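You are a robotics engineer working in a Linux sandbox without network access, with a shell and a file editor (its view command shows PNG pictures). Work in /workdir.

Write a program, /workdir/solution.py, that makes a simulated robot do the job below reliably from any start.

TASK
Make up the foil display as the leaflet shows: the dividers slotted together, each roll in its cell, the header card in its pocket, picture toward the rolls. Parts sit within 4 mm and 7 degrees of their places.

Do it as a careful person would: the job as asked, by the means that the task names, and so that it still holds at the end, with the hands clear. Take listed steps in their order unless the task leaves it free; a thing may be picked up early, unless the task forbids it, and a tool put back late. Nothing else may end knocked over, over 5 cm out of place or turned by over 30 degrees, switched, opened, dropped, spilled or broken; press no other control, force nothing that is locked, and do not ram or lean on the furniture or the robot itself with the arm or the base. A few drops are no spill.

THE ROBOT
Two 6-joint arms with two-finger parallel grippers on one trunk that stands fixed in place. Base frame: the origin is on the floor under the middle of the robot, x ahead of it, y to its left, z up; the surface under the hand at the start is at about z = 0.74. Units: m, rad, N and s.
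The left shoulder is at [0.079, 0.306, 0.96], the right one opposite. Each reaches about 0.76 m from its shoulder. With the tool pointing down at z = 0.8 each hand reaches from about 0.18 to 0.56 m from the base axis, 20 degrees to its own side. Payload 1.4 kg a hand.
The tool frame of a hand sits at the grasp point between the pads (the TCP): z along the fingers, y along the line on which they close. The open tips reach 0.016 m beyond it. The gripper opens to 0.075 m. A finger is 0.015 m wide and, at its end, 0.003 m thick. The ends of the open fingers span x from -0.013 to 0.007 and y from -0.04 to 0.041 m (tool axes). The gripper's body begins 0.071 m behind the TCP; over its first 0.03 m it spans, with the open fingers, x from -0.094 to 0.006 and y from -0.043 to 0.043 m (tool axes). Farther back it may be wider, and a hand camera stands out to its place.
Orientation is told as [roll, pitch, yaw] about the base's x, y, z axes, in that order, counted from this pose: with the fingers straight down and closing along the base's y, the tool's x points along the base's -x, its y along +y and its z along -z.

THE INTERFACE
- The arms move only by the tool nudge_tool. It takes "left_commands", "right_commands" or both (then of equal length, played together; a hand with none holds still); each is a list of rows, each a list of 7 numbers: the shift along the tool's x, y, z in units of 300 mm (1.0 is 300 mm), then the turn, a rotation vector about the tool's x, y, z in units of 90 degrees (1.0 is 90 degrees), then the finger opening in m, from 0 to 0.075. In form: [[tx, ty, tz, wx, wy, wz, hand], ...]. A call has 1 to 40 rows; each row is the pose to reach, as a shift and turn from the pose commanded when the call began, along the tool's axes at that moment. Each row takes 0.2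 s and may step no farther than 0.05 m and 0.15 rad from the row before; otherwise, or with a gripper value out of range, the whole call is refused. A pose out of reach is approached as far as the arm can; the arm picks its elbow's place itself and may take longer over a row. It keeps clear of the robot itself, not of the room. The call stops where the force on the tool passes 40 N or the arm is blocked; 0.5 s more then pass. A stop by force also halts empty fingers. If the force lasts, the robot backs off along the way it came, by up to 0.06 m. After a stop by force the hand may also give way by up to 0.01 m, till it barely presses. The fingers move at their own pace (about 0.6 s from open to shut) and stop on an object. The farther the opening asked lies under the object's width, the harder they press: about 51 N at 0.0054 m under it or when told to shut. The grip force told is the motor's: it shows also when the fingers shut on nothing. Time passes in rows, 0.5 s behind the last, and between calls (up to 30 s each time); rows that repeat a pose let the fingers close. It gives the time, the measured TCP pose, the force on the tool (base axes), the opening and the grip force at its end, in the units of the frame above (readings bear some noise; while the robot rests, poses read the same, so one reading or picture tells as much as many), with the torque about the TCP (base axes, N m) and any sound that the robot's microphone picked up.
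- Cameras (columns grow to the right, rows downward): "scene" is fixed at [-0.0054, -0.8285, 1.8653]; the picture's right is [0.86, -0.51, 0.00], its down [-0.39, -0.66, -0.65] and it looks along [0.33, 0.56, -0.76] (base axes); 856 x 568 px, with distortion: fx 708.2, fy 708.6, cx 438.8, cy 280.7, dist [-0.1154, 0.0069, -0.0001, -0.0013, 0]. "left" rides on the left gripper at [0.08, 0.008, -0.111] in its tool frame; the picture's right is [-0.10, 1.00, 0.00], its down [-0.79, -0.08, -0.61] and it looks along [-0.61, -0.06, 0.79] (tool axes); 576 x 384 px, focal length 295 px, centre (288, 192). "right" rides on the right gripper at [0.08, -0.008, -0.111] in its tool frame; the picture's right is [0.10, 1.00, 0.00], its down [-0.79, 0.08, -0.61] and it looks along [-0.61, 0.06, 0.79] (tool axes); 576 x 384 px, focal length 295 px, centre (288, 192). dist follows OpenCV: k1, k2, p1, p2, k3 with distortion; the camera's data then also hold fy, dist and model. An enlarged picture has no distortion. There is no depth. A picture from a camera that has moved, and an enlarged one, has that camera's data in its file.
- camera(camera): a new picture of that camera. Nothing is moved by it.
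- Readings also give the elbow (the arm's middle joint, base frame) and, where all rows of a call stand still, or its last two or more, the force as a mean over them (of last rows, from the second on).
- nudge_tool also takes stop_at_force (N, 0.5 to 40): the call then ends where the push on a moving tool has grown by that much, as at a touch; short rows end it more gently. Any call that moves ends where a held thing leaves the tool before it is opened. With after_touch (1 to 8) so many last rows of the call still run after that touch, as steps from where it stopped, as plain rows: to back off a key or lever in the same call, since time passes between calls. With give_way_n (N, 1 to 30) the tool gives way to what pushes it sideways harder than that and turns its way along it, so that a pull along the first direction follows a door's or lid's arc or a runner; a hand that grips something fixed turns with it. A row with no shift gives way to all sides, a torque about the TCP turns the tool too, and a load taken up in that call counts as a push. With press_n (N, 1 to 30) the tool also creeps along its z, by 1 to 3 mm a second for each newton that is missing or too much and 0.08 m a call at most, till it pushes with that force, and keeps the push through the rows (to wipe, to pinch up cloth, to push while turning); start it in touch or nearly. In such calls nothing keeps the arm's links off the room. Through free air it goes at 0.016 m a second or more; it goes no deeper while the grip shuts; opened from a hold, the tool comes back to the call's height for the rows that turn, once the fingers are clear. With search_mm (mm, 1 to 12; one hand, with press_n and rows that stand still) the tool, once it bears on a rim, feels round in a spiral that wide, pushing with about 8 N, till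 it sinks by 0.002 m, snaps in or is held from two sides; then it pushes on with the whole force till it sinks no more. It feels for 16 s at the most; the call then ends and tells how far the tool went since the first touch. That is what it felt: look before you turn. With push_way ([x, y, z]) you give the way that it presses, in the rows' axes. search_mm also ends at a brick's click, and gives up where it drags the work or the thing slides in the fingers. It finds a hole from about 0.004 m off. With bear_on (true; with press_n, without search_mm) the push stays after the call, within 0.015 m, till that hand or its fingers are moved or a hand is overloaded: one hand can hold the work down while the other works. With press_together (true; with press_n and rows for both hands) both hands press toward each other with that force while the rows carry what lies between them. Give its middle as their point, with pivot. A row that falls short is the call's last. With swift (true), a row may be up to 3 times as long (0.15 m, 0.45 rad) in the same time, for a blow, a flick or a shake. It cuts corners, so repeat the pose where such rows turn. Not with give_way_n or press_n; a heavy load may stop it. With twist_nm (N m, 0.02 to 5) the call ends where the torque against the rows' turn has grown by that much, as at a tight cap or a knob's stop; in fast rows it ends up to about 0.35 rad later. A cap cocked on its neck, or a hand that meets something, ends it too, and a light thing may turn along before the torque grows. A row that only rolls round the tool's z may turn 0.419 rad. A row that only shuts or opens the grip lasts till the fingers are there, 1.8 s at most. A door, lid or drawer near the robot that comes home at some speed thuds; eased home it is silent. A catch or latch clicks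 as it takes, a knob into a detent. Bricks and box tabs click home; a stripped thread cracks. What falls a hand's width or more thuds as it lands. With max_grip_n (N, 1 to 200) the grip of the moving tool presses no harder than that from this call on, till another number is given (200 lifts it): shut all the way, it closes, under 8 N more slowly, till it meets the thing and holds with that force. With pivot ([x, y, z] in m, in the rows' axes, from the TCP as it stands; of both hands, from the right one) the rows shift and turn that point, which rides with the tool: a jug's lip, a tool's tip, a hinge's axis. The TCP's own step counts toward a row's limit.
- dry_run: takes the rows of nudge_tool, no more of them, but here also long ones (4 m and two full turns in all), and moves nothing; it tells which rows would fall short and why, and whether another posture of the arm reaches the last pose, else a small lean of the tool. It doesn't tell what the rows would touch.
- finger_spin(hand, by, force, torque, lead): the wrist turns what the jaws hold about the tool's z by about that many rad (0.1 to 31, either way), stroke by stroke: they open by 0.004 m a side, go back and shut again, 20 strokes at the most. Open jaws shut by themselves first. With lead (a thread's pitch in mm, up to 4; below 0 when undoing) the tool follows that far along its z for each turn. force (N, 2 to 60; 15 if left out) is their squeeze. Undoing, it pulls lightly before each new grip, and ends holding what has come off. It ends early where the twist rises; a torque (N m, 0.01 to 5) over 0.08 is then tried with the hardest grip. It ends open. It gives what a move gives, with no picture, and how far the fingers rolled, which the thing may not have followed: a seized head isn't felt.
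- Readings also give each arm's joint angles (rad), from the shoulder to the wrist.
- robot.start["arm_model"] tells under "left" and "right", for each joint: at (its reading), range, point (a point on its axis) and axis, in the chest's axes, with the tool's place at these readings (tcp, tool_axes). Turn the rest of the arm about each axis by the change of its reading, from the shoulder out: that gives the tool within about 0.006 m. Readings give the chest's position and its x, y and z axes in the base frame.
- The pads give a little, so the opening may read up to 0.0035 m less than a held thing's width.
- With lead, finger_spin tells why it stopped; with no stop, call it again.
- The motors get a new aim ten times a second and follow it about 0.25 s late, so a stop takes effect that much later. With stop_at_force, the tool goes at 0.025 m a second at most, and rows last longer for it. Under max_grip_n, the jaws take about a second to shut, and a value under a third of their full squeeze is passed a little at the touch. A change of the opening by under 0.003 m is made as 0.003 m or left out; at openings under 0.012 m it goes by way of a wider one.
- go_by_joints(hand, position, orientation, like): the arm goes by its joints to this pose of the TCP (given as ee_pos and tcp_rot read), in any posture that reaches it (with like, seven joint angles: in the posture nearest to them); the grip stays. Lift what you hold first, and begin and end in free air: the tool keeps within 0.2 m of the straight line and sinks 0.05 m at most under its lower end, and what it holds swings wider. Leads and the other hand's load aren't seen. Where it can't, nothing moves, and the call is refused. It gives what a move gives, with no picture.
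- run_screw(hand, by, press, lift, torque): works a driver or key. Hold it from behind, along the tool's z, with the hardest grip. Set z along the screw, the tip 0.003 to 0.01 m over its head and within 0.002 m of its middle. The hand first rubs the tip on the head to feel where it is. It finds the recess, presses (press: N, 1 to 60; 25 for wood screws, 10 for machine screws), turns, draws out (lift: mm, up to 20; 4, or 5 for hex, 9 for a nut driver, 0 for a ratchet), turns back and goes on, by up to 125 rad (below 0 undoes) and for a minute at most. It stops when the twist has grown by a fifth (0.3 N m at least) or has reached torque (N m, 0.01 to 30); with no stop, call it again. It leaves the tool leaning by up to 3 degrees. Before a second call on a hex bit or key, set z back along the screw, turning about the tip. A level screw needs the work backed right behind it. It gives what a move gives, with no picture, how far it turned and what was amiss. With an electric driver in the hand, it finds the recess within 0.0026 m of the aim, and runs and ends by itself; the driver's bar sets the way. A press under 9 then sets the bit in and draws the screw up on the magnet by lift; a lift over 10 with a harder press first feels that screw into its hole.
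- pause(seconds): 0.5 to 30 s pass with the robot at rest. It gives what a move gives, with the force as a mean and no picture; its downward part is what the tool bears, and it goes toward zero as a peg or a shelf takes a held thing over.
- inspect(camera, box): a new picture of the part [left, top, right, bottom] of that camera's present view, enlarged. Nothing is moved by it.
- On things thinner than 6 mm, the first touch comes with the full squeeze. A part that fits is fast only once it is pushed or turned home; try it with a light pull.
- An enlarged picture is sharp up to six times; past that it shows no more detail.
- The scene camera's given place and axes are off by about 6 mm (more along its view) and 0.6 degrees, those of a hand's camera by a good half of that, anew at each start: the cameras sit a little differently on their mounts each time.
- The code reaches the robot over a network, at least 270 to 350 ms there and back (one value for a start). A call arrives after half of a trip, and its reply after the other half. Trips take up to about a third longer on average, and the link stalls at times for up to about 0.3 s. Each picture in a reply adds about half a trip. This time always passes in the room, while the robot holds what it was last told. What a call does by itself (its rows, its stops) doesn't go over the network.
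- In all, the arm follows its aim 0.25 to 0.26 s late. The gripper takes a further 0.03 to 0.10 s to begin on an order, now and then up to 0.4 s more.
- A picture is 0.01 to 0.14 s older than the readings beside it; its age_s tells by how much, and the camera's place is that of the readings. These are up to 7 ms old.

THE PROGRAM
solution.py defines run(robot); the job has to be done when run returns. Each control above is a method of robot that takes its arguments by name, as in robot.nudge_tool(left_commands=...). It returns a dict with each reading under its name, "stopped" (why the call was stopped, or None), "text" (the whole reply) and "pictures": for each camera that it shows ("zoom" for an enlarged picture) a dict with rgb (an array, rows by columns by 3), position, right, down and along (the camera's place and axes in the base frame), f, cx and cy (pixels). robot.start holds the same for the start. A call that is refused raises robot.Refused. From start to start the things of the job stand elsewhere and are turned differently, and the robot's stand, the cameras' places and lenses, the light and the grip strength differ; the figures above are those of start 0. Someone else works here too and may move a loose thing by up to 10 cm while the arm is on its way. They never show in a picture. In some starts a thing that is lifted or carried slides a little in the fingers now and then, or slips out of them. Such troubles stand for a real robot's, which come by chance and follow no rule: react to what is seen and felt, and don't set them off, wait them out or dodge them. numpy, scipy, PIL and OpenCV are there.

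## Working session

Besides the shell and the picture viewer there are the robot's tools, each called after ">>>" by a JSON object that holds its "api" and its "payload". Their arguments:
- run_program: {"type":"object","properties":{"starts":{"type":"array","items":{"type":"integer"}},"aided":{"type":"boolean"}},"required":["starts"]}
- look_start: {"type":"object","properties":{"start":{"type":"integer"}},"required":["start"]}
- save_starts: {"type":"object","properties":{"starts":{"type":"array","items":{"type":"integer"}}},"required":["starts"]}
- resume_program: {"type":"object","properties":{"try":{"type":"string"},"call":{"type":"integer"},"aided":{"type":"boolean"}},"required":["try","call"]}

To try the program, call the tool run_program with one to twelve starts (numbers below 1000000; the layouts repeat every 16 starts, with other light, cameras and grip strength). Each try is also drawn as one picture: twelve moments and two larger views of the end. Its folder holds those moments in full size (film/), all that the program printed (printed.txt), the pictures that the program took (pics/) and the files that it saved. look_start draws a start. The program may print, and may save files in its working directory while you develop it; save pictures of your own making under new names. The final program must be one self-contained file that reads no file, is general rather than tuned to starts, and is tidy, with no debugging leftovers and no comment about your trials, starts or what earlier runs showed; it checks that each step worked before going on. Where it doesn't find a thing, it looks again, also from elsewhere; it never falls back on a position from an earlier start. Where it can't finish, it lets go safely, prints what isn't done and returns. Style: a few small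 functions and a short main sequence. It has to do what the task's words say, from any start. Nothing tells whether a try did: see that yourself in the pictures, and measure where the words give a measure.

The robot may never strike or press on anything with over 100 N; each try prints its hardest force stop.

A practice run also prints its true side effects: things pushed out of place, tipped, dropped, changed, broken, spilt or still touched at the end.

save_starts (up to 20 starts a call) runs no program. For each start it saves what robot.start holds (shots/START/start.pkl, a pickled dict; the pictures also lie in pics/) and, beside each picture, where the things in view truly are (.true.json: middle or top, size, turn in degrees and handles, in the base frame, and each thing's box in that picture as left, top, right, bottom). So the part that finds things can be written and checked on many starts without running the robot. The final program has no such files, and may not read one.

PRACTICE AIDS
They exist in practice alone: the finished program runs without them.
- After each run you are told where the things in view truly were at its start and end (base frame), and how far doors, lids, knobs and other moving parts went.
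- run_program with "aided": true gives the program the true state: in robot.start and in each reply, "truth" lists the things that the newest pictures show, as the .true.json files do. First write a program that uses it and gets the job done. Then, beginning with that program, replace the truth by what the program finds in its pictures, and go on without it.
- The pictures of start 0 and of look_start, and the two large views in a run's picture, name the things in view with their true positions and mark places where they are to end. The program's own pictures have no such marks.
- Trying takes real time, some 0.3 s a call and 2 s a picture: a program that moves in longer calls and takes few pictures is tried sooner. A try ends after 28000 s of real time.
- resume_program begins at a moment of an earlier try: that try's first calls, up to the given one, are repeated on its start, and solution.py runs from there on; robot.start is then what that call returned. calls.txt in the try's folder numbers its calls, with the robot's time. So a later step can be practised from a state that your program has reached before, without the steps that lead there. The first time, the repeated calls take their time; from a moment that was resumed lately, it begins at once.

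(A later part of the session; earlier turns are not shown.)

>>> {"api": "run_program", "payload": {"starts": [100,101,102,103,104,105,106,107,108,109,110,111]}}

```text
start 100: the program ran to its end; ended at 1421 s after 695 calls; force stops 0; side effects: none; picture: runs/056_start100/film.png
truly, at the start (base frame, m): display box middle [0.5, 0.023, 0.762], turned -116.0 degrees; slotted divider middle [0.405, 0.233, 0.766], turned -84.0 degrees; slotted divider middle [0.45, 0.238, 0.766], turned -84.0 degrees; slotted divider middle [0.494, 0.243, 0.766], turned -84.0 degrees; slotted divider middle [0.539, 0.248, 0.766], turned -84.0 degrees; header card middle [0.581, 0.252, 0.821], turned -84.0 degrees; gold foil roll middle [0.491, -0.253, 0.772], turned -106.0 degrees; silver foil roll middle [0.403, -0.125, 0.772], turned -118.0 degrees; orange foil roll middle [0.574, -0.194, 0.772], turned -74.0 degrees; red foil roll middle [0.293, -0.217, 0.772], turned -63.0 degrees; pink foil roll middle [0.562, -0.127, 0.772], turned -83.0 degrees; purple foil roll middle [0.499, -0.164, 0.772], turned -99.0 degrees; blue foil roll middle [0.421, -0.21, 0.772], turned -52.0 degrees; green foil roll middle [0.566, -0.295, 0.772], turned -81.0 degrees; black foil roll middle [0.475, -0.11, 0.772], turned -90.0 degrees; small letter t block middle [0.37, 0.59, 0.752], turned -98.0 degrees
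truly, at the end (base frame, m): display box middle [0.497, 0.019, 0.762], turned -108.0 degrees; slotted divider middle [0.513, 0.014, 0.764], turned -108.0 degrees; slotted divider middle [0.473, 0.028, 0.764], turned -108.0 degrees; slotted divider middle [0.487, 0.001, 0.764], turned -18.0 degrees; slotted divider middle [0.5, 0.041, 0.764], turned -18.0 degrees; header card middle [0.558, 0.001, 0.819], turned -108.0 degrees; gold foil roll middle [0.546, 0.047, 0.776], turned -90.0 degrees; silver foil roll middle [0.534, 0.008, 0.776], turned -118.0 degrees; orange foil roll middle [0.518, -0.034, 0.776], turned -57.0 degrees; red foil roll middle [0.506, 0.061, 0.776], turned -89.0 degrees; pink foil roll middle [0.494, 0.021, 0.776], turned -71.0 degrees; purple foil roll middle [0.481, -0.018, 0.776], turned -32.0 degrees; blue foil roll middle [0.468, 0.075, 0.776], turned -33.0 degrees; green foil roll middle [0.452, 0.034, 0.776], turned -54.0 degrees; black foil roll middle [0.439, -0.007, 0.776], turned -87.0 degrees; slotted rest middle [0.489, 0.238, 0.749], turned -85.0 degrees
The display is made up.

start 101: the program ran to its end; ended at 1536 s after 758 calls; force stops 0; side effects: none; picture: runs/056_start101/film.png
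truly, at the start (base frame, m): display box middle [0.532, 0.051, 0.762], turned -79.0 degrees; slotted divider middle [0.438, 0.202, 0.766], turned -64.0 degrees; slotted divider middle [0.478, 0.222, 0.766], turned -64.0 degrees; slotted divider middle [0.519, 0.242, 0.766], turned -64.0 degrees; slotted divider middle [0.559, 0.262, 0.766], turned -64.0 degrees; header card middle [0.597, 0.28, 0.821], turned -64.0 degrees; gold foil roll middle [0.5, -0.304, 0.772], turned -88.0 degrees; silver foil roll middle [0.543, -0.071, 0.772], turned -71.0 degrees; orange foil roll middle [0.607, -0.217, 0.772], turned -70.0 degrees; red foil roll middle [0.406, -0.304, 0.772], turned -91.0 degrees; pink foil roll middle [0.474, -0.093, 0.772], turned -119.0 degrees; purple foil roll middle [0.414, -0.174, 0.772], turned -64.0 degrees; blue foil roll middle [0.329, -0.123, 0.772], turned -94.0 degrees; green foil roll middle [0.594, -0.363, 0.772], turned -114.0 degrees; black foil roll middle [0.612, -0.072, 0.772], turned -62.0 degrees; small letter t block middle [0.42, 0.54, 0.752], turned -98.0 degrees
truly, at the end (base frame, m): display box middle [0.532, 0.039, 0.762], turned -77.0 degrees; slotted divider middle [0.548, 0.043, 0.764], turned -77.0 degrees; slotted divider middle [0.506, 0.034, 0.764], turned -77.0 degrees; slotted divider middle [0.532, 0.017, 0.764], turned 12.0 degrees; slotted divider middle [0.522, 0.059, 0.764], turned 12.0 degrees; header card middle [0.594, 0.053, 0.819], turned -77.0 degrees; gold foil roll middle [0.56, 0.09, 0.776], turned -29.0 degrees; silver foil roll middle [0.567, 0.048, 0.776], turned -38.0 degrees; orange foil roll middle [0.577, 0.005, 0.776], turned -16.0 degrees; red foil roll middle [0.518, 0.079, 0.776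], turned -30.0 degrees; pink foil roll middle [0.528, 0.038, 0.776], turned -85.0 degrees; purple foil roll middle [0.535, -0.005, 0.776], turned -23.0 degrees; blue foil roll middle [0.477, 0.07, 0.776], turned -70.0 degrees; green foil roll middle [0.486, 0.031, 0.776], turned -50.0 degrees; black foil roll middle [0.495, -0.012, 0.776], turned -26.0 degrees; slotted rest middle [0.513, 0.235, 0.749], turned -65.0 degrees
The display is made up.

start 102: the program ran to its end; ended at 1428 s after 751 calls; force stops 0; side effects: none; picture: runs/056_start102/film.png
truly, at the start (base frame, m): display box middle [0.436, 0.02, 0.762], turned -124.0 degrees; slotted divider middle [0.391, 0.29, 0.766], turned -93.0 degrees; slotted divider middle [0.436, 0.287, 0.766], turned -93.0 degrees; slotted divider middle [0.481, 0.285, 0.766], turned -93.0 degrees; slotted divider middle [0.526, 0.282, 0.766], turned -93.0 degrees; header card middle [0.568, 0.28, 0.821], turned -93.0 degrees; gold foil roll middle [0.455, -0.321, 0.772], turned -66.0 degrees; silver foil roll middle [0.292, -0.115, 0.772], turned -105.0 degrees; orange foil roll middle [0.55, -0.245, 0.772], turned -89.0 degrees; red foil roll middle [0.302, -0.19, 0.772], turned -59.0 degrees; pink foil roll middle [0.571, -0.179, 0.772], turned -100.0 degrees; purple foil roll middle [0.385, -0.136, 0.772], turned -68.0 degrees; blue foil roll middle [0.35, -0.255, 0.772], turned -79.0 degrees; green foil roll middle [0.567, -0.316, 0.772], turned -102.0 degrees; black foil roll middle [0.481, -0.184, 0.772], turned -116.0 degrees; small letter t block middle [0.37, 0.54, 0.752], turned -98.0 degrees
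truly, at the end (base frame, m): display box middle [0.43, 0.039, 0.762], turned -112.0 degrees; slotted divider middle [0.445, 0.033, 0.764], turned -112.0 degrees; slotted divider middle [0.405, 0.048, 0.764], turned -112.0 degrees; slotted divider middle [0.417, 0.021, 0.764], turned -21.0 degrees; slotted divider middle [0.434, 0.061, 0.764], turned -21.0 degrees; header card middle [0.489, 0.015, 0.819], turned -112.0 degrees; gold foil roll middle [0.482, 0.065, 0.776], turned -38.0 degrees; silver foil roll middle [0.464, 0.025, 0.776], turned -130.0 degrees; orange foil roll middle [0.446, -0.015, 0.776], turned -66.0 degrees; red foil roll middle [0.441, 0.081, 0.776], turned -81.0 degrees; pink foil roll middle [0.426, 0.039, 0.776], turned -92.0 degrees; purple foil roll middle [0.407, 0.001, 0.776], turned -75.0 degrees; blue foil roll middle [0.404, 0.096, 0.776], turned -64.0 degrees; green foil roll middle [0.385, 0.056, 0.776], turned -78.0 degrees; black foil roll middle [0.369, 0.017, 0.776], turned -109.0 degrees; slotted rest middle [0.45, 0.288, 0.749], turned -94.0 degrees
Trying again: the red roll is not to be seen.
The display is made up.

start 103: the program ran to its end; ended at 1990 s after 1035 calls; force stops 0; side effects: none; picture: runs/056_start103/film.png
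truly, at the start (base frame, m): display box middle [0.469, 0.037, 0.762], turned -106.0 degrees; slotted divider middle [0.434, 0.282, 0.766], turned -64.0 degrees; slotted divider middle [0.475, 0.301, 0.766], turned -64.0 degrees; slotted divider middle [0.515, 0.321, 0.766], turned -64.0 degrees; slotted divider middle [0.556, 0.341, 0.766], turned -64.0 degrees; header card middle [0.594, 0.36, 0.821], turned -64.0 degrees; gold foil roll middle [0.508, -0.239, 0.772], turned -90.0 degrees; silver foil roll middle [0.33, -0.119, 0.772], turned -98.0 degrees; orange foil roll middle [0.594, -0.192, 0.772], turned -63.0 degrees; red foil roll middle [0.32, -0.196, 0.772], turned -71.0 degrees; pink foil roll middle [0.604, -0.124, 0.772], turned -79.0 degrees; purple foil roll middle [0.486, -0.166, 0.772], turned -93.0 degrees; blue foil roll middle [0.391, -0.126, 0.772], turned -90.0 degrees; green foil roll middle [0.45, -0.271, 0.772], turned -96.0 degrees; black foil roll middle [0.485, -0.102, 0.772], turned -109.0 degrees; small letter t block middle [0.37, 0.59, 0.752], turned -98.0 degrees
truly, at the end (base frame, m): display box middle [0.45, 0.041, 0.762], turned -97.0 degrees; slotted divider middle [0.467, 0.039, 0.764], turned -97.0 degrees; slotted divider middle [0.425, 0.045, 0.764], turned -97.0 degrees; slotted divider middle [0.443, 0.021, 0.764], turned -8.0 degrees; slotted divider middle [0.448, 0.063, 0.764], turned -8.0 degrees; header card middle [0.512, 0.034, 0.819], turned -97.0 degrees; gold foil roll middle [0.495, 0.08, 0.776], turned -60.0 degrees; silver foil roll middle [0.487, 0.036, 0.776], turned -104.0 degrees; orange foil roll middle [0.485, -0.006, 0.776], turned -33.0 degrees; red foil roll middle [0.45, 0.083, 0.776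], turned -73.0 degrees; pink foil roll middle [0.445, 0.044, 0.776], turned -67.0 degrees; purple foil roll middle [0.44, -0.002, 0.776], turned -67.0 degrees; blue foil roll middle [0.41, 0.09, 0.776], turned -80.0 degrees; green foil roll middle [0.405, 0.049, 0.776], turned -67.0 degrees; black foil roll middle [0.4, 0.004, 0.776], turned 112.0 degrees; slotted rest middle [0.51, 0.314, 0.749], turned -65.0 degrees
Trying again: something slipped from the right hand.
Trying again: the pink roll is not where it was.
Trying again: the pink roll is not where it was.
Trying again: something slipped from the right hand.
Trying again: the black roll is not where it was.
The display is made up.

start 104: the program ran to its end; ended at 1260 s after 676 calls; force stops 0; side effects: none; picture: runs/056_start104/film.png
truly, at the start (base frame, m): display box middle [0.451, -0.009, 0.762], turned -104.0 degrees; slotted divider middle [0.281, 0.243, 0.766], turned -93.0 degrees; slotted divider middle [0.326, 0.24, 0.766], turned -93.0 degrees; slotted divider middle [0.371, 0.238, 0.766], turned -93.0 degrees; slotted divider middle [0.416, 0.235, 0.766], turned -93.0 degrees; header card middle [0.458, 0.232, 0.821], turned -93.0 degrees; gold foil roll middle [0.461, -0.341, 0.772], turned -80.0 degrees; silver foil roll middle [0.371, -0.135, 0.772], turned -93.0 degrees; orange foil roll middle [0.541, -0.222, 0.772], turned -111.0 degrees; red foil roll middle [0.34, -0.306, 0.772], turned -107.0 degrees; pink foil roll middle [0.548, -0.145, 0.772], turned -95.0 degrees; purple foil roll middle [0.473, -0.278, 0.772], turned -90.0 degrees; blue foil roll middle [0.296, -0.196, 0.772], turned -102.0 degrees; green foil roll middle [0.539, -0.323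, 0.772], turned -118.0 degrees; black foil roll middle [0.426, -0.164, 0.772], turned -85.0 degrees; small letter t block middle [0.37, 0.54, 0.752], turned -98.0 degrees
truly, at the end (base frame, m): display box middle [0.423, -0.002, 0.762], turned -99.0 degrees; slotted divider middle [0.44, -0.004, 0.764], turned -99.0 degrees; slotted divider middle [0.397, 0.003, 0.764], turned -99.0 degrees; slotted divider middle [0.416, -0.022, 0.764], turned -10.0 degrees; slotted divider middle [0.422, 0.02, 0.764], turned -9.0 degrees; header card middle [0.483, -0.012, 0.819], turned -99.0 degrees; gold foil roll middle [0.467, 0.035, 0.776], turned -25.0 degrees; silver foil roll middle [0.462, -0.007, 0.776], turned -62.0 degrees; orange foil roll middle [0.454, -0.049, 0.776], turned -88.0 degrees; red foil roll middle [0.427, 0.041, 0.776], turned -66.0 degrees; pink foil roll middle [0.419, -0.001, 0.776], turned -75.0 degrees; purple foil roll middle [0.41, -0.043, 0.776], turned -56.0 degrees; blue foil roll middle [0.383, 0.049, 0.776], turned -110.0 degrees; green foil roll middle [0.376, 0.006, 0.776], turned -81.0 degrees; black foil roll middle [0.369, -0.037, 0.776], turned -68.0 degrees; slotted rest middle [0.377, 0.237, 0.749], turned -94.0 degrees
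The display is made up.

start 105: the program ran to its end; ended at 1466 s after 715 calls; force stops 0; side effects: none; picture: runs/056_start105/film.png
truly, at the start (base frame, m): display box middle [0.447, -0.025, 0.762], turned -125.0 degrees; slotted divider middle [0.313, 0.302, 0.766], turned -116.0 degrees; slotted divider middle [0.353, 0.282, 0.766], turned -116.0 degrees; slotted divider middle [0.394, 0.263, 0.766], turned -116.0 degrees; slotted divider middle [0.434, 0.243, 0.766], turned -116.0 degrees; header card middle [0.473, 0.225, 0.821], turned -116.0 degrees; gold foil roll middle [0.488, -0.353, 0.772], turned -76.0 degrees; silver foil roll middle [0.391, -0.158, 0.772], turned -93.0 degrees; orange foil roll middle [0.566, -0.25, 0.772], turned -76.0 degrees; red foil roll middle [0.285, -0.312, 0.772], turned -67.0 degrees; pink foil roll middle [0.583, -0.05, 0.772], turned -118.0 degrees; purple foil roll middle [0.578, -0.163, 0.772], turned -68.0 degrees; blue foil roll middle [0.299, -0.222, 0.772], turned -98.0 degrees; green foil roll middle [0.662, -0.225, 0.772], turned -64.0 degrees; black foil roll middle [0.461, -0.181, 0.772], turned -118.0 degrees; small letter t block middle [0.37, 0.54, 0.752], turned -98.0 degrees
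truly, at the end (base frame, m): display box middle [0.439, -0.02, 0.762], turned -121.0 degrees; slotted divider middle [0.454, -0.028, 0.764], turned 59.0 degrees; slotted divider middle [0.417, -0.007, 0.764], turned 59.0 degrees; slotted divider middle [0.424, -0.036, 0.764], turned -30.0 degrees; slotted divider middle [0.446, 0.001, 0.764], turned -30.0 degrees; header card middle [0.494, -0.052, 0.819], turned -121.0 degrees; gold foil roll middle [0.494, -0.003, 0.776], turned -53.0 degrees; silver foil roll middle [0.474, -0.037, 0.776], turned -109.0 degrees; orange foil roll middle [0.449, -0.077, 0.776], turned -66.0 degrees; red foil roll middle [0.458, 0.018, 0.776], turned 4.0 degrees; pink foil roll middle [0.435, -0.02, 0.776], turned -125.0 degrees; purple foil roll middle [0.415, -0.054, 0.776], turned -67.0 degrees; blue foil roll middle [0.421, 0.041, 0.776], turned -131.0 degrees; green foil roll middle [0.4, 0.005, 0.776], turned -54.0 degrees; black foil roll middle [0.377, -0.033, 0.776], turned -111.0 degrees; slotted rest middle [0.391, 0.266, 0.749], turned -116.0 degrees
Trying again: the black roll is not where it was.
The display is made up.

start 106: the program ran to its end; ended at 1204 s after 655 calls; force stops 0; side effects: none; picture: runs/056_start106/film.png
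truly, at the start (base frame, m): display box middle [0.528, -0.066, 0.762], turned -111.0 degrees; slotted divider middle [0.44, 0.171, 0.766], turned -68.0 degrees; slotted divider middle [0.482, 0.188, 0.766], turned -68.0 degrees; slotted divider middle [0.523, 0.205, 0.766], turned -68.0 degrees; slotted divider middle [0.565, 0.222, 0.766], turned -68.0 degrees; header card middle [0.604, 0.238, 0.821], turned -68.0 degrees; gold foil roll middle [0.471, -0.374, 0.772], turned -63.0 degrees; silver foil roll middle [0.296, -0.11, 0.772], turned -81.0 degrees; orange foil roll middle [0.59, -0.272, 0.772], turned -84.0 degrees; red foil roll middle [0.351, -0.363, 0.772], turned -92.0 degrees; pink foil roll middle [0.54, -0.196, 0.772], turned -93.0 degrees; purple foil roll middle [0.534, -0.265, 0.772], turned -97.0 degrees; blue foil roll middle [0.357, -0.199, 0.772], turned -98.0 degrees; green foil roll middle [0.435, -0.287, 0.772], turned -74.0 degrees; black foil roll middle [0.461, -0.195, 0.772], turned -98.0 degrees; small letter t block middle [0.37, 0.49, 0.752], turned -98.0 degrees
truly, at the end (base frame, m): display box middle [0.46, -0.104, 0.762], turned -87.0 degrees; slotted divider middle [0.476, -0.106, 0.78], turned -90.0 degrees; slotted divider middle [0.48, 0.187, 0.766], turned -69.0 degrees; slotted divider middle [0.522, 0.203, 0.766], turned -69.0 degrees; slotted divider middle [0.562, 0.219, 0.766], turned -69.0 degrees; header card middle [0.606, 0.236, 0.821], turned -69.0 degrees; gold foil roll middle [0.471, -0.374, 0.772], turned -63.0 degrees; silver foil roll middle [0.296, -0.11, 0.772], turned -81.0 degrees; orange foil roll middle [0.59, -0.272, 0.772], turned -84.0 degrees; red foil roll middle [0.351, -0.363,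 0.772], turned -92.0 degrees; pink foil roll middle [0.54, -0.196, 0.772], turned -93.0 degrees; purple foil roll middle [0.534, -0.265, 0.772], turned -97.0 degrees; blue foil roll middle [0.357, -0.199, 0.772], turned -98.0 degrees; green foil roll middle [0.435, -0.287, 0.772], turned -74.0 degrees; black foil roll middle [0.461, -0.195, 0.772], turned -98.0 degrees; small letter t block middle [0.37, 0.49, 0.752], turned -98.0 degrees
Trying again: something slipped from the left hand.
Trying again: the divider 1 is not to be seen.
Trying again: the divider 1 is not to be seen.
Trying again: the divider 1 is not to be seen.
Trying again: the divider 1 is not to be seen.
Trying again: the divider 1 is not to be seen.
Stopped: the divider 1 could not be put in.
Not done: the box cannot be pushed back.
Not put in: divider 1, divider 2, divider 3, divider 4, gold roll, silver roll, orange roll, red roll, pink roll, purple roll, blue roll, green roll, black roll, header card.

start 107: the program ran to its end; ended at 1406 s after 693 calls; force stops 0; side effects: none; picture: runs/056_start107/film.png
truly, at the start (base frame, m): display box middle [0.51, 0.069, 0.762], turned -102.0 degrees; slotted divider middle [0.412, 0.279, 0.766], turned -63.0 degrees; slotted divider middle [0.452, 0.299, 0.766], turned -63.0 degrees; slotted divider middle [0.492, 0.32, 0.766], turned -63.0 degrees; slotted divider middle [0.532, 0.34, 0.766], turned -63.0 degrees; header card middle [0.57, 0.36, 0.821], turned -63.0 degrees; gold foil roll middle [0.476, -0.269, 0.772], turned -88.0 degrees; silver foil roll middle [0.385, -0.12, 0.772], turned -70.0 degrees; orange foil roll middle [0.624, -0.081, 0.772], turned -70.0 degrees; red foil roll middle [0.373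, -0.275, 0.772], turned -86.0 degrees; pink foil roll middle [0.636, 0.002, 0.772], turned -96.0 degrees; purple foil roll middle [0.532, -0.147, 0.772], turned -79.0 degrees; blue foil roll middle [0.29, -0.122, 0.772], turned -96.0 degrees; green foil roll middle [0.626, -0.21, 0.772], turned -55.0 degrees; black foil roll middle [0.472, -0.141, 0.772], turned -85.0 degrees; slotted rest middle [0.492, 0.32, 0.749], turned -63.0 degrees
truly, at the end (base frame, m): display box middle [0.505, 0.063, 0.762], turned -93.0 degrees; slotted divider middle [0.521, 0.062, 0.764], turned -93.0 degrees; slotted divider middle [0.479, 0.065, 0.764], turned -93.0 degrees; slotted divider middle [0.499, 0.042, 0.764], turned -3.0 degrees; slotted divider middle [0.501, 0.085, 0.764], turned -5.0 degrees; header card middle [0.571, 0.06, 0.819], turned -93.0 degrees; gold foil roll middle [0.546, 0.104, 0.776], turned -40.0 degrees; silver foil roll middle [0.542, 0.06, 0.776], turned -62.0 degrees; orange foil roll middle [0.54, 0.018, 0.776], turned -47.0 degrees; red foil roll middle [0.503, 0.106, 0.776], turned -48.0 degrees; pink foil roll middle [0.501, 0.065, 0.776], turned -85.0 degrees; purple foil roll middle [0.497, 0.02, 0.776], turned -54.0 degrees; blue foil roll middle [0.459, 0.109, 0.776], turned -103.0 degrees; green foil roll middle [0.46, 0.068, 0.776], turned -17.0 degrees; black foil roll middle [0.454, 0.022, 0.776], turned -64.0 degrees; slotted rest middle [0.484, 0.312, 0.749], turned -63.0 degrees
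The display is made up.

start 108: the program ran to its end; ended at 1400 s after 704 calls; force stops 0; side effects: none; picture: runs/056_start108/film.png
truly, at the start (base frame, m): display box middle [0.474, 0.005, 0.762], turned -90.0 degrees; slotted divider middle [0.438, 0.303, 0.766], turned -76.0 degrees; slotted divider middle [0.482, 0.314, 0.766], turned -76.0 degrees; slotted divider middle [0.526, 0.325, 0.766], turned -76.0 degrees; slotted divider middle [0.569, 0.336, 0.766], turned -76.0 degrees; header card middle [0.61, 0.347, 0.821], turned -76.0 degrees; gold foil roll middle [0.447, -0.254, 0.772], turned -103.0 degrees; silver foil roll middle [0.356, -0.113, 0.772], turned -78.0 degrees; orange foil roll middle [0.539, -0.198, 0.772], turned -80.0 degrees; red foil roll middle [0.32, -0.263, 0.772], turned -80.0 degrees; pink foil roll middle [0.628, 0.019, 0.772], turned -102.0 degrees; purple foil roll middle [0.458, -0.189, 0.772], turned -108.0 degrees; blue foil roll middle [0.369, -0.177, 0.772], turned -98.0 degrees; green foil roll middle [0.629, -0.219, 0.772], turned -126.0 degrees; black foil roll middle [0.504, -0.113, 0.772], turned -61.0 degrees; slotted rest middle [0.526, 0.325, 0.749], turned -76.0 degrees
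truly, at the end (base frame, m): display box middle [0.446, 0.0, 0.762], turned -75.0 degrees; slotted divider middle [0.462, 0.004, 0.764], turned -76.0 degrees; slotted divider middle [0.421, -0.006, 0.764], turned -76.0 degrees; slotted divider middle [0.447, -0.022, 0.764], turned 13.0 degrees; slotted divider middle [0.436, 0.019, 0.764], turned 15.0 degrees; header card middle [0.51, 0.017, 0.819], turned -75.0 degrees; gold foil roll middle [0.473, 0.052, 0.776], turned -52.0 degrees; silver foil roll middle [0.485, 0.01, 0.776], turned -90.0 degrees; orange foil roll middle [0.492, -0.034, 0.776], turned -30.0 degrees; red foil roll middle [0.431, 0.039, 0.776], turned -46.0 degrees; pink foil roll middle [0.441, -0.002, 0.776], turned -66.0 degrees; purple foil roll middle [0.453, -0.041, 0.776], turned -63.0 degrees; blue foil roll middle [0.388, 0.03, 0.776], turned -59.0 degrees; green foil roll middle [0.4, -0.011, 0.776], turned -75.0 degrees; black foil roll middle [0.41, -0.055, 0.776], turned -27.0 degrees; slotted rest middle [0.521, 0.317, 0.749], turned -77.0 degrees
Trying again: the fingers missed the pink roll.
The display is made up.

start 109: the program ran to its end; ended at 1497 s after 721 calls; force stops 0; side effects: none; picture: runs/056_start109/film.png
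truly, at the start (base frame, m): display box middle [0.513, -0.01, 0.762], turned -119.0 degrees; slotted divider middle [0.446, 0.204, 0.766], turned -86.0 degrees; slotted divider middle [0.491, 0.207, 0.766], turned -86.0 degrees; slotted divider middle [0.536, 0.21, 0.766], turned -86.0 degrees; slotted divider middle [0.58, 0.213, 0.766], turned -86.0 degrees; header card middle [0.623, 0.216, 0.821], turned -86.0 degrees; gold foil roll middle [0.536, -0.339, 0.772], turned -91.0 degrees; silver foil roll middle [0.405, -0.149, 0.772], turned -120.0 degrees; orange foil roll middle [0.687, -0.249, 0.772], turned -120.0 degrees; red foil roll middle [0.438, -0.306, 0.772], turned -109.0 degrees; pink foil roll middle [0.618, -0.208, 0.772], turned -63.0 degrees; purple foil roll middle [0.543, -0.224, 0.772], turned -89.0 degrees; blue foil roll middle [0.336, -0.135, 0.772], turned -67.0 degrees; green foil roll middle [0.619, -0.3, 0.772], turned -119.0 degrees; black foil roll middle [0.54, -0.168, 0.772], turned -95.0 degrees; small letter t block middle [0.42, 0.54, 0.752], turned -98.0 degrees
truly, at the end (base frame, m): display box middle [0.51, -0.022, 0.762], turned -118.0 degrees; slotted divider middle [0.524, -0.03, 0.764], turned -118.0 degrees; slotted divider middle [0.487, -0.01, 0.764], turned -118.0 degrees; slotted divider middle [0.496, -0.04, 0.764], turned -29.0 degrees; slotted divider middle [0.516, -0.001, 0.764], turned -28.0 degrees; header card middle [0.57, -0.053, 0.819], turned -118.0 degrees; gold foil roll middle [0.564, -0.003, 0.776], turned -68.0 degrees; silver foil roll middle [0.542, -0.039, 0.776], turned -125.0 degrees; orange foil roll middle [0.522, -0.077, 0.776], turned -142.0 degrees; red foil roll middle [0.526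, 0.019, 0.776], turned -91.0 degrees; pink foil roll middle [0.504, -0.019, 0.776], turned -62.0 degrees; purple foil roll middle [0.485, -0.057, 0.776], turned -132.0 degrees; blue foil roll middle [0.489, 0.038, 0.776], turned -80.0 degrees; green foil roll middle [0.468, -0.002, 0.776], turned -102.0 degrees; black foil roll middle [0.448, -0.038, 0.776], turned -99.0 degrees; slotted rest middle [0.528, 0.208, 0.749], turned -88.0 degrees
Trying again: the black roll is not where it was.
The display is made up.

start 110: the program ran to its end; ended at 2195 s after 1100 calls; force stops 0; side effects: none; picture: runs/056_start110/film.png
truly, at the start (base frame, m): display box middle [0.578, 0.012, 0.762], turned -117.0 degrees; slotted divider middle [0.418, 0.285, 0.766], turned -119.0 degrees; slotted divider middle [0.458, 0.263, 0.766], turned -119.0 degrees; slotted divider middle [0.497, 0.241, 0.766], turned -119.0 degrees; slotted divider middle [0.536, 0.22, 0.766], turned -119.0 degrees; header card middle [0.574, 0.199, 0.821], turned -119.0 degrees; gold foil roll middle [0.532, -0.343, 0.772], turned -117.0 degrees; silver foil roll middle [0.367, -0.155, 0.772], turned -114.0 degrees; orange foil roll middle [0.705, -0.119, 0.772], turned -86.0 degrees; red foil roll middle [0.365, -0.244, 0.772], turned -95.0 degrees; pink foil roll middle [0.645, -0.141, 0.772], turned -74.0 degrees; purple foil roll middle [0.609, -0.244, 0.772], turned -91.0 degrees; blue foil roll middle [0.47, -0.252, 0.772], turned -62.0 degrees; green foil roll middle [0.672, -0.286, 0.772], turned -96.0 degrees; black foil roll middle [0.518, -0.175, 0.772], turned -105.0 degrees; small letter t block middle [0.42, 0.54, 0.752], turned -98.0 degrees
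truly, at the end (base frame, m): display box middle [0.572, 0.014, 0.762], turned -117.0 degrees; slotted divider middle [0.587, 0.007, 0.764], turned 62.0 degrees; slotted divider middle [0.551, 0.026, 0.764], turned 63.0 degrees; slotted divider middle [0.559, -0.003, 0.764], turned -27.0 degrees; slotted divider middle [0.579, 0.036, 0.764], turned -27.0 degrees; header card middle [0.629, -0.015, 0.819], turned -117.0 degrees; gold foil roll middle [0.627, 0.034, 0.776], turned -100.0 degrees; silver foil roll middle [0.604, -0.003, 0.776], turned -124.0 degrees; orange foil roll middle [0.587, -0.044, 0.776], turned -157.0 degrees; red foil roll middle [0.589, 0.053, 0.776], turned -84.0 degrees; pink foil roll middle [0.569, 0.019, 0.776], turned -6.0 degrees; purple foil roll middle [0.548, -0.022, 0.776], turned -80.0 degrees; blue foil roll middle [0.553, 0.073, 0.776], turned -58.0 degrees; green foil roll middle [0.53, 0.038, 0.776], turned -90.0 degrees; black foil roll middle [0.511, -0.004, 0.776], turned -103.0 degrees; slotted rest middle [0.465, 0.258, 0.749], turned -119.0 degrees
Trying again: the box is not where it was.
Trying again: something slipped from the right hand.
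Trying again: something slipped from the left hand.
Trying again: the pink roll is not in the hand.
Trying again: the blue roll does not go in.
The display is made up.

start 111: the program ran to its end; ended at 1325 s after 677 calls; force stops 0; side effects: none; picture: runs/056_start111/film.png
truly, at the start (base frame, m): display box middle [0.444, -0.084, 0.762], turned -110.0 degrees; slotted divider middle [0.394, 0.256, 0.766], turned -109.0 degrees; slotted divider middle [0.437, 0.241, 0.766], turned -109.0 degrees; slotted divider middle [0.479, 0.227, 0.766], turned -109.0 degrees; slotted divider middle [0.522, 0.212, 0.766], turned -109.0 degrees; header card middle [0.562, 0.198, 0.821], turned -109.0 degrees; gold foil roll middle [0.451, -0.378, 0.772], turned -80.0 degrees; silver foil roll middle [0.303, -0.12, 0.772], turned -80.0 degrees; orange foil roll middle [0.576, -0.266, 0.772], turned -78.0 degrees; red foil roll middle [0.304, -0.239, 0.772], turned -71.0 degrees; pink foil roll middle [0.586, -0.185, 0.772], turned -85.0 degrees; purple foil roll middle [0.452, -0.317, 0.772], turned -91.0 degrees; blue foil roll middle [0.371, -0.31, 0.772], turned -98.0 degrees; green foil roll middle [0.636, -0.377, 0.772], turned -64.0 degrees; black foil roll middle [0.46, -0.256, 0.772], turned -65.0 degrees; small letter t block middle [0.37, 0.49, 0.752], turned -98.0 degrees
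truly, at the end (base frame, m): display box middle [0.418, -0.08, 0.762], turned -99.0 degrees; slotted divider middle [0.435, -0.082, 0.764], turned 81.0 degrees; slotted divider middle [0.393, -0.075, 0.764], turned -99.0 degrees; slotted divider middle [0.411, -0.099, 0.764], turned -9.0 degrees; slotted divider middle [0.417, -0.058, 0.764], turned -9.0 degrees; header card middle [0.482, -0.089, 0.819], turned -99.0 degrees; gold foil roll middle [0.464, -0.042, 0.776], turned 8.0 degrees; silver foil roll middle [0.458, -0.085, 0.776], turned -84.0 degrees; orange foil roll middle [0.449, -0.127, 0.776], turned -42.0 degrees; red foil roll middle [0.422, -0.037, 0.776], turned -81.0 degrees; pink foil roll middle [0.413, -0.079, 0.776], turned -58.0 degrees; purple foil roll middle [0.407, -0.12, 0.776], turned -53.0 degrees; blue foil roll middle [0.378, -0.029, 0.776], turned -57.0 degrees; green foil roll middle [0.373, -0.071, 0.776], turned -22.0 degrees; black foil roll middle [0.365, -0.112, 0.776], turned -37.0 degrees; small letter t block middle [0.37, 0.49, 0.752], turned -98.0 degrees
The display is made up.
```

```bash
cd /workdir; cp solution.py tmp/final_v1.py; cp -r src tmp/src_v9; ls runs/056_start106 runs/056_start106/film; ls runs/056_start106/pics | grep png | sed -n '15,60p' | tr '\n' ' '; sed -n '78,170p' runs/056_start106/calls.txt | awk '{printf "%s:%s:%s ",$1,$2,substr($4,1,4)}'
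```

```text
runs/056_start106:
calls.txt
film
film.png
pics
printed.txt
solution.py

runs/056_start106/film:
00_0s.png
01_39s.png
02_78s.png
03_126s.png
04_183s.png
05_263s.png
06_418s.png
07_580s.png
08_757s.png
09_889s.png
10_1042s.png
11_1204s.png
048_zoom.png 052_zoom.png 055_zoom.png 059_zoom.png 063_zoom.png 067_left.png 073_right.png 076_right.png 080_right.png 087_left.png 101_zoom.png 106_left.png 120_zoom.png 124_left.png 149_right.png 152_zoom.png 155_zoom.png 161_left.png 167_right.png 170_right.png 174_right.png 179_left.png 183_left.png 188_right.png 192_right.png 195_right.png 201_left.png 204_left.png 207_left.png 213_right.png 216_right.png 221_left.png 225_left.png 228_left.png 233_right.png 237_right.png 240_right.png 243_right.png 246_right.png 259_right.png 262_zoom.png 266_zoom.png 271_left.png 274_left.png 280_right.png 283_right.png 78:117.4:nudg 79:118.8:nudg 80:120.9:nudg 81:121.3:dry_ 82:125.7:nudg 83:126.1:insp 84:130.9:dry_ 85:135.2:nudg 86:136.9:nudg 87:137.2:came 88:140.1:nudg 89:143.2:nudg 90:145.1:nudg 91:150.1:nudg 92:151.6:nudg 93:153.4:nudg 94:154.9:nudg 95:157.0:nudg 96:157.3:dry_ 97:162.4:nudg 98:162.8:insp 99:163.5:dry_ 100:166.9:nudg 101:168.6:nudg 102:169.0:came 103:171.8:nudg 104:174.5:nudg 105:176.9:nudg 106:179.0:nudg 107:179.4:dry_ 108:179.8:dry_ 109:182.9:nudg 110:183.2:dry_ 111:187.0:nudg 112:188.0:go_b 113:189.5:nudg 114:191.6:nudg 115:191.9:dry_ 116:196.4:nudg 117:197.7:nudg 118:199.7:nudg 119:200.1:dry_ 120:203.2:nudg 121:203.5:dry_ 122:206.8:nudg 123:207.2:came 124:210.3:dry_ 125:212.9:nudg 126:213.3:insp 127:214.0:dry_ 128:217.4:nudg 129:217.8:insp 130:219.3:dry_ 131:222.9:nudg 132:223.3:dry_ 133:226.0:nudg 134:226.3:came 135:229.2:dry_ 136:231.9:nudg 137:232.2:dry_ 138:235.3:nudg 139:235.6:came 140:236.4:dry_ 141:240.7:nudg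 142:241.0:came 143:241.6:dry_ 144:246.1:nudg 145:246.4:came 146:249.4:dry_ 147:253.3:nudg 148:253.7:dry_ 149:257.8:nudg 150:258.1:came 151:258.7:dry_ 152:263.1:nudg 153:263.5:came 154:266.7:dry_ 155:271.0:nudg 156:271.3:dry_ 157:275.2:nudg 158:275.6:came 159:276.3:dry_ 160:279.8:nudg 161:280.1:came 162:280.7:dry_ 163:285.2:nudg 164:285.5:came 165:288.8:dry_ 166:292.8:nudg 167:293.2:dry_ 168:296.0:nudg 169:296.4:came 170:297.1:dry_ 
```

View /workdir/runs/056_start106/film.png

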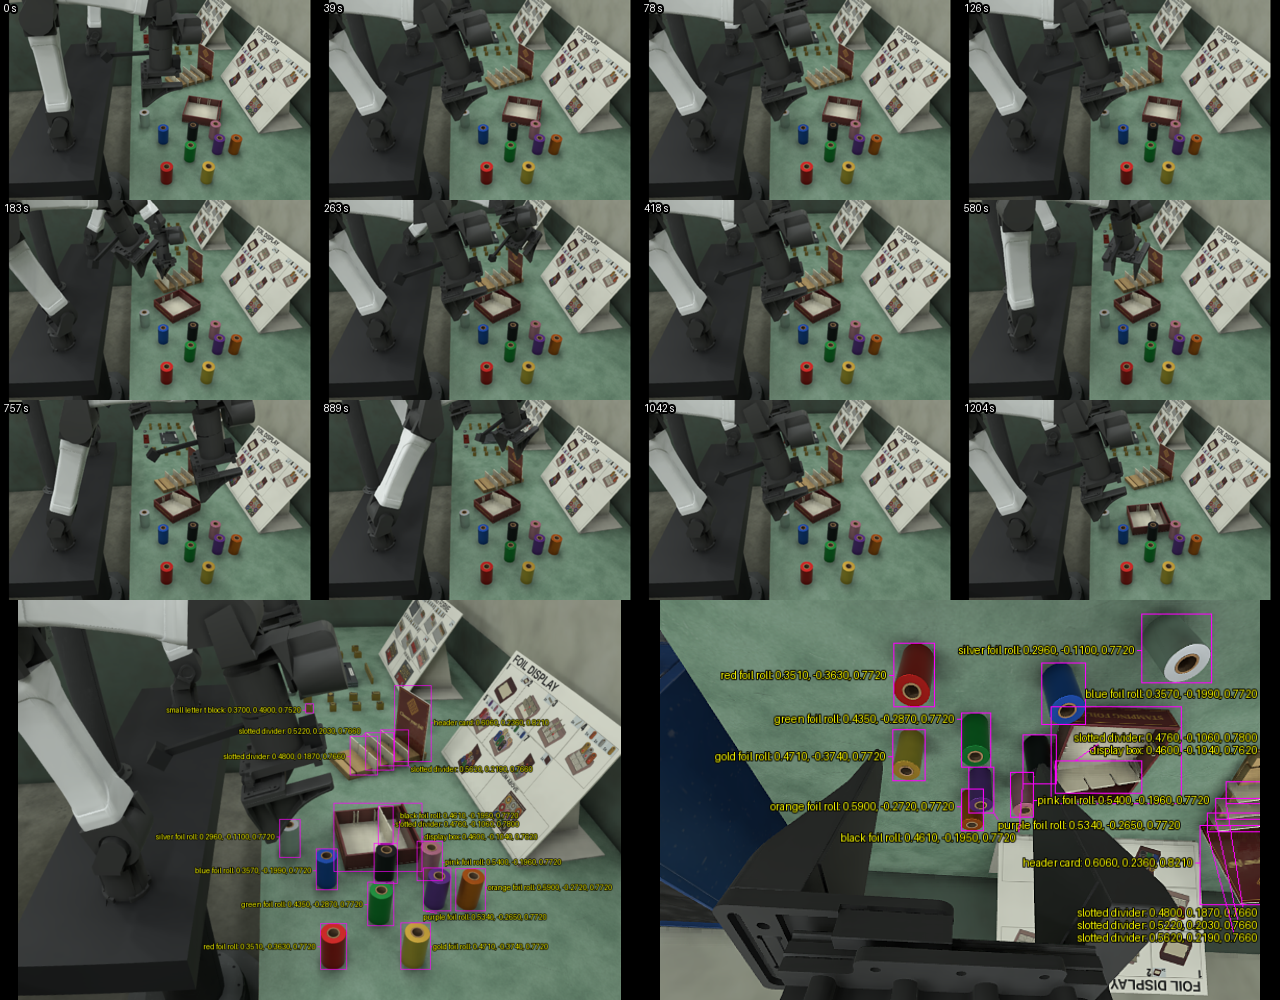

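```bash
cd /workdir && ls && cmp solution.py tmp/final_v1.py && echo same && wc -l src/* && ls | head -50 && ls -d tries/056* runs/056* 2>/dev/null; cat tmp/ev.sh; cat mk.sh; cat mkfinal.sh
```

```text
__pycache__
dev
mk.sh
mkfinal.sh
pics
runs
shots
solution.py
src
start0
tmp
same
   77 src/a_geometry.py
  293 src/b_vision.py
  118 src/c_search.py
  245 src/d_arm.py
  151 src/e_bench.py
  299 src/f_plan.py
  307 src/g_work.py
   50 src/h_job.py
   41 src/z_main.py
 1581 total
__pycache__
dev
mk.sh
mkfinal.sh
pics
runs
shots
solution.py
src
start0
tmp
runs/056_start100
runs/056_start101
runs/056_start102
runs/056_start103
runs/056_start104
runs/056_start105
runs/056_start106
runs/056_start107
runs/056_start108
runs/056_start109
runs/056_start110
runs/056_start111
#!/bin/bash
grep -E "${2:-JOB|TROUBLE|seat|TEXT|seek|rescue|push|Error|mv }" /workdir/runs/$1/log.txt | grep -v "None \['stops so far" | sed 's/  */ /g; s/\[ /[/g' | cut -c1-${3:-170}
#!/bin/bash
cat /workdir/src/[a-y]_*.py ${1:-/workdir/src/z_main.py} /workdir/dev/hook.py > /workdir/solution.py
python3 -m py_compile /workdir/solution.py
#!/bin/bash
cat /workdir/src/[a-z]_*.py | grep -v '^ *say(' > /workdir/solution.py
python3 -m py_compile /workdir/solution.py
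```

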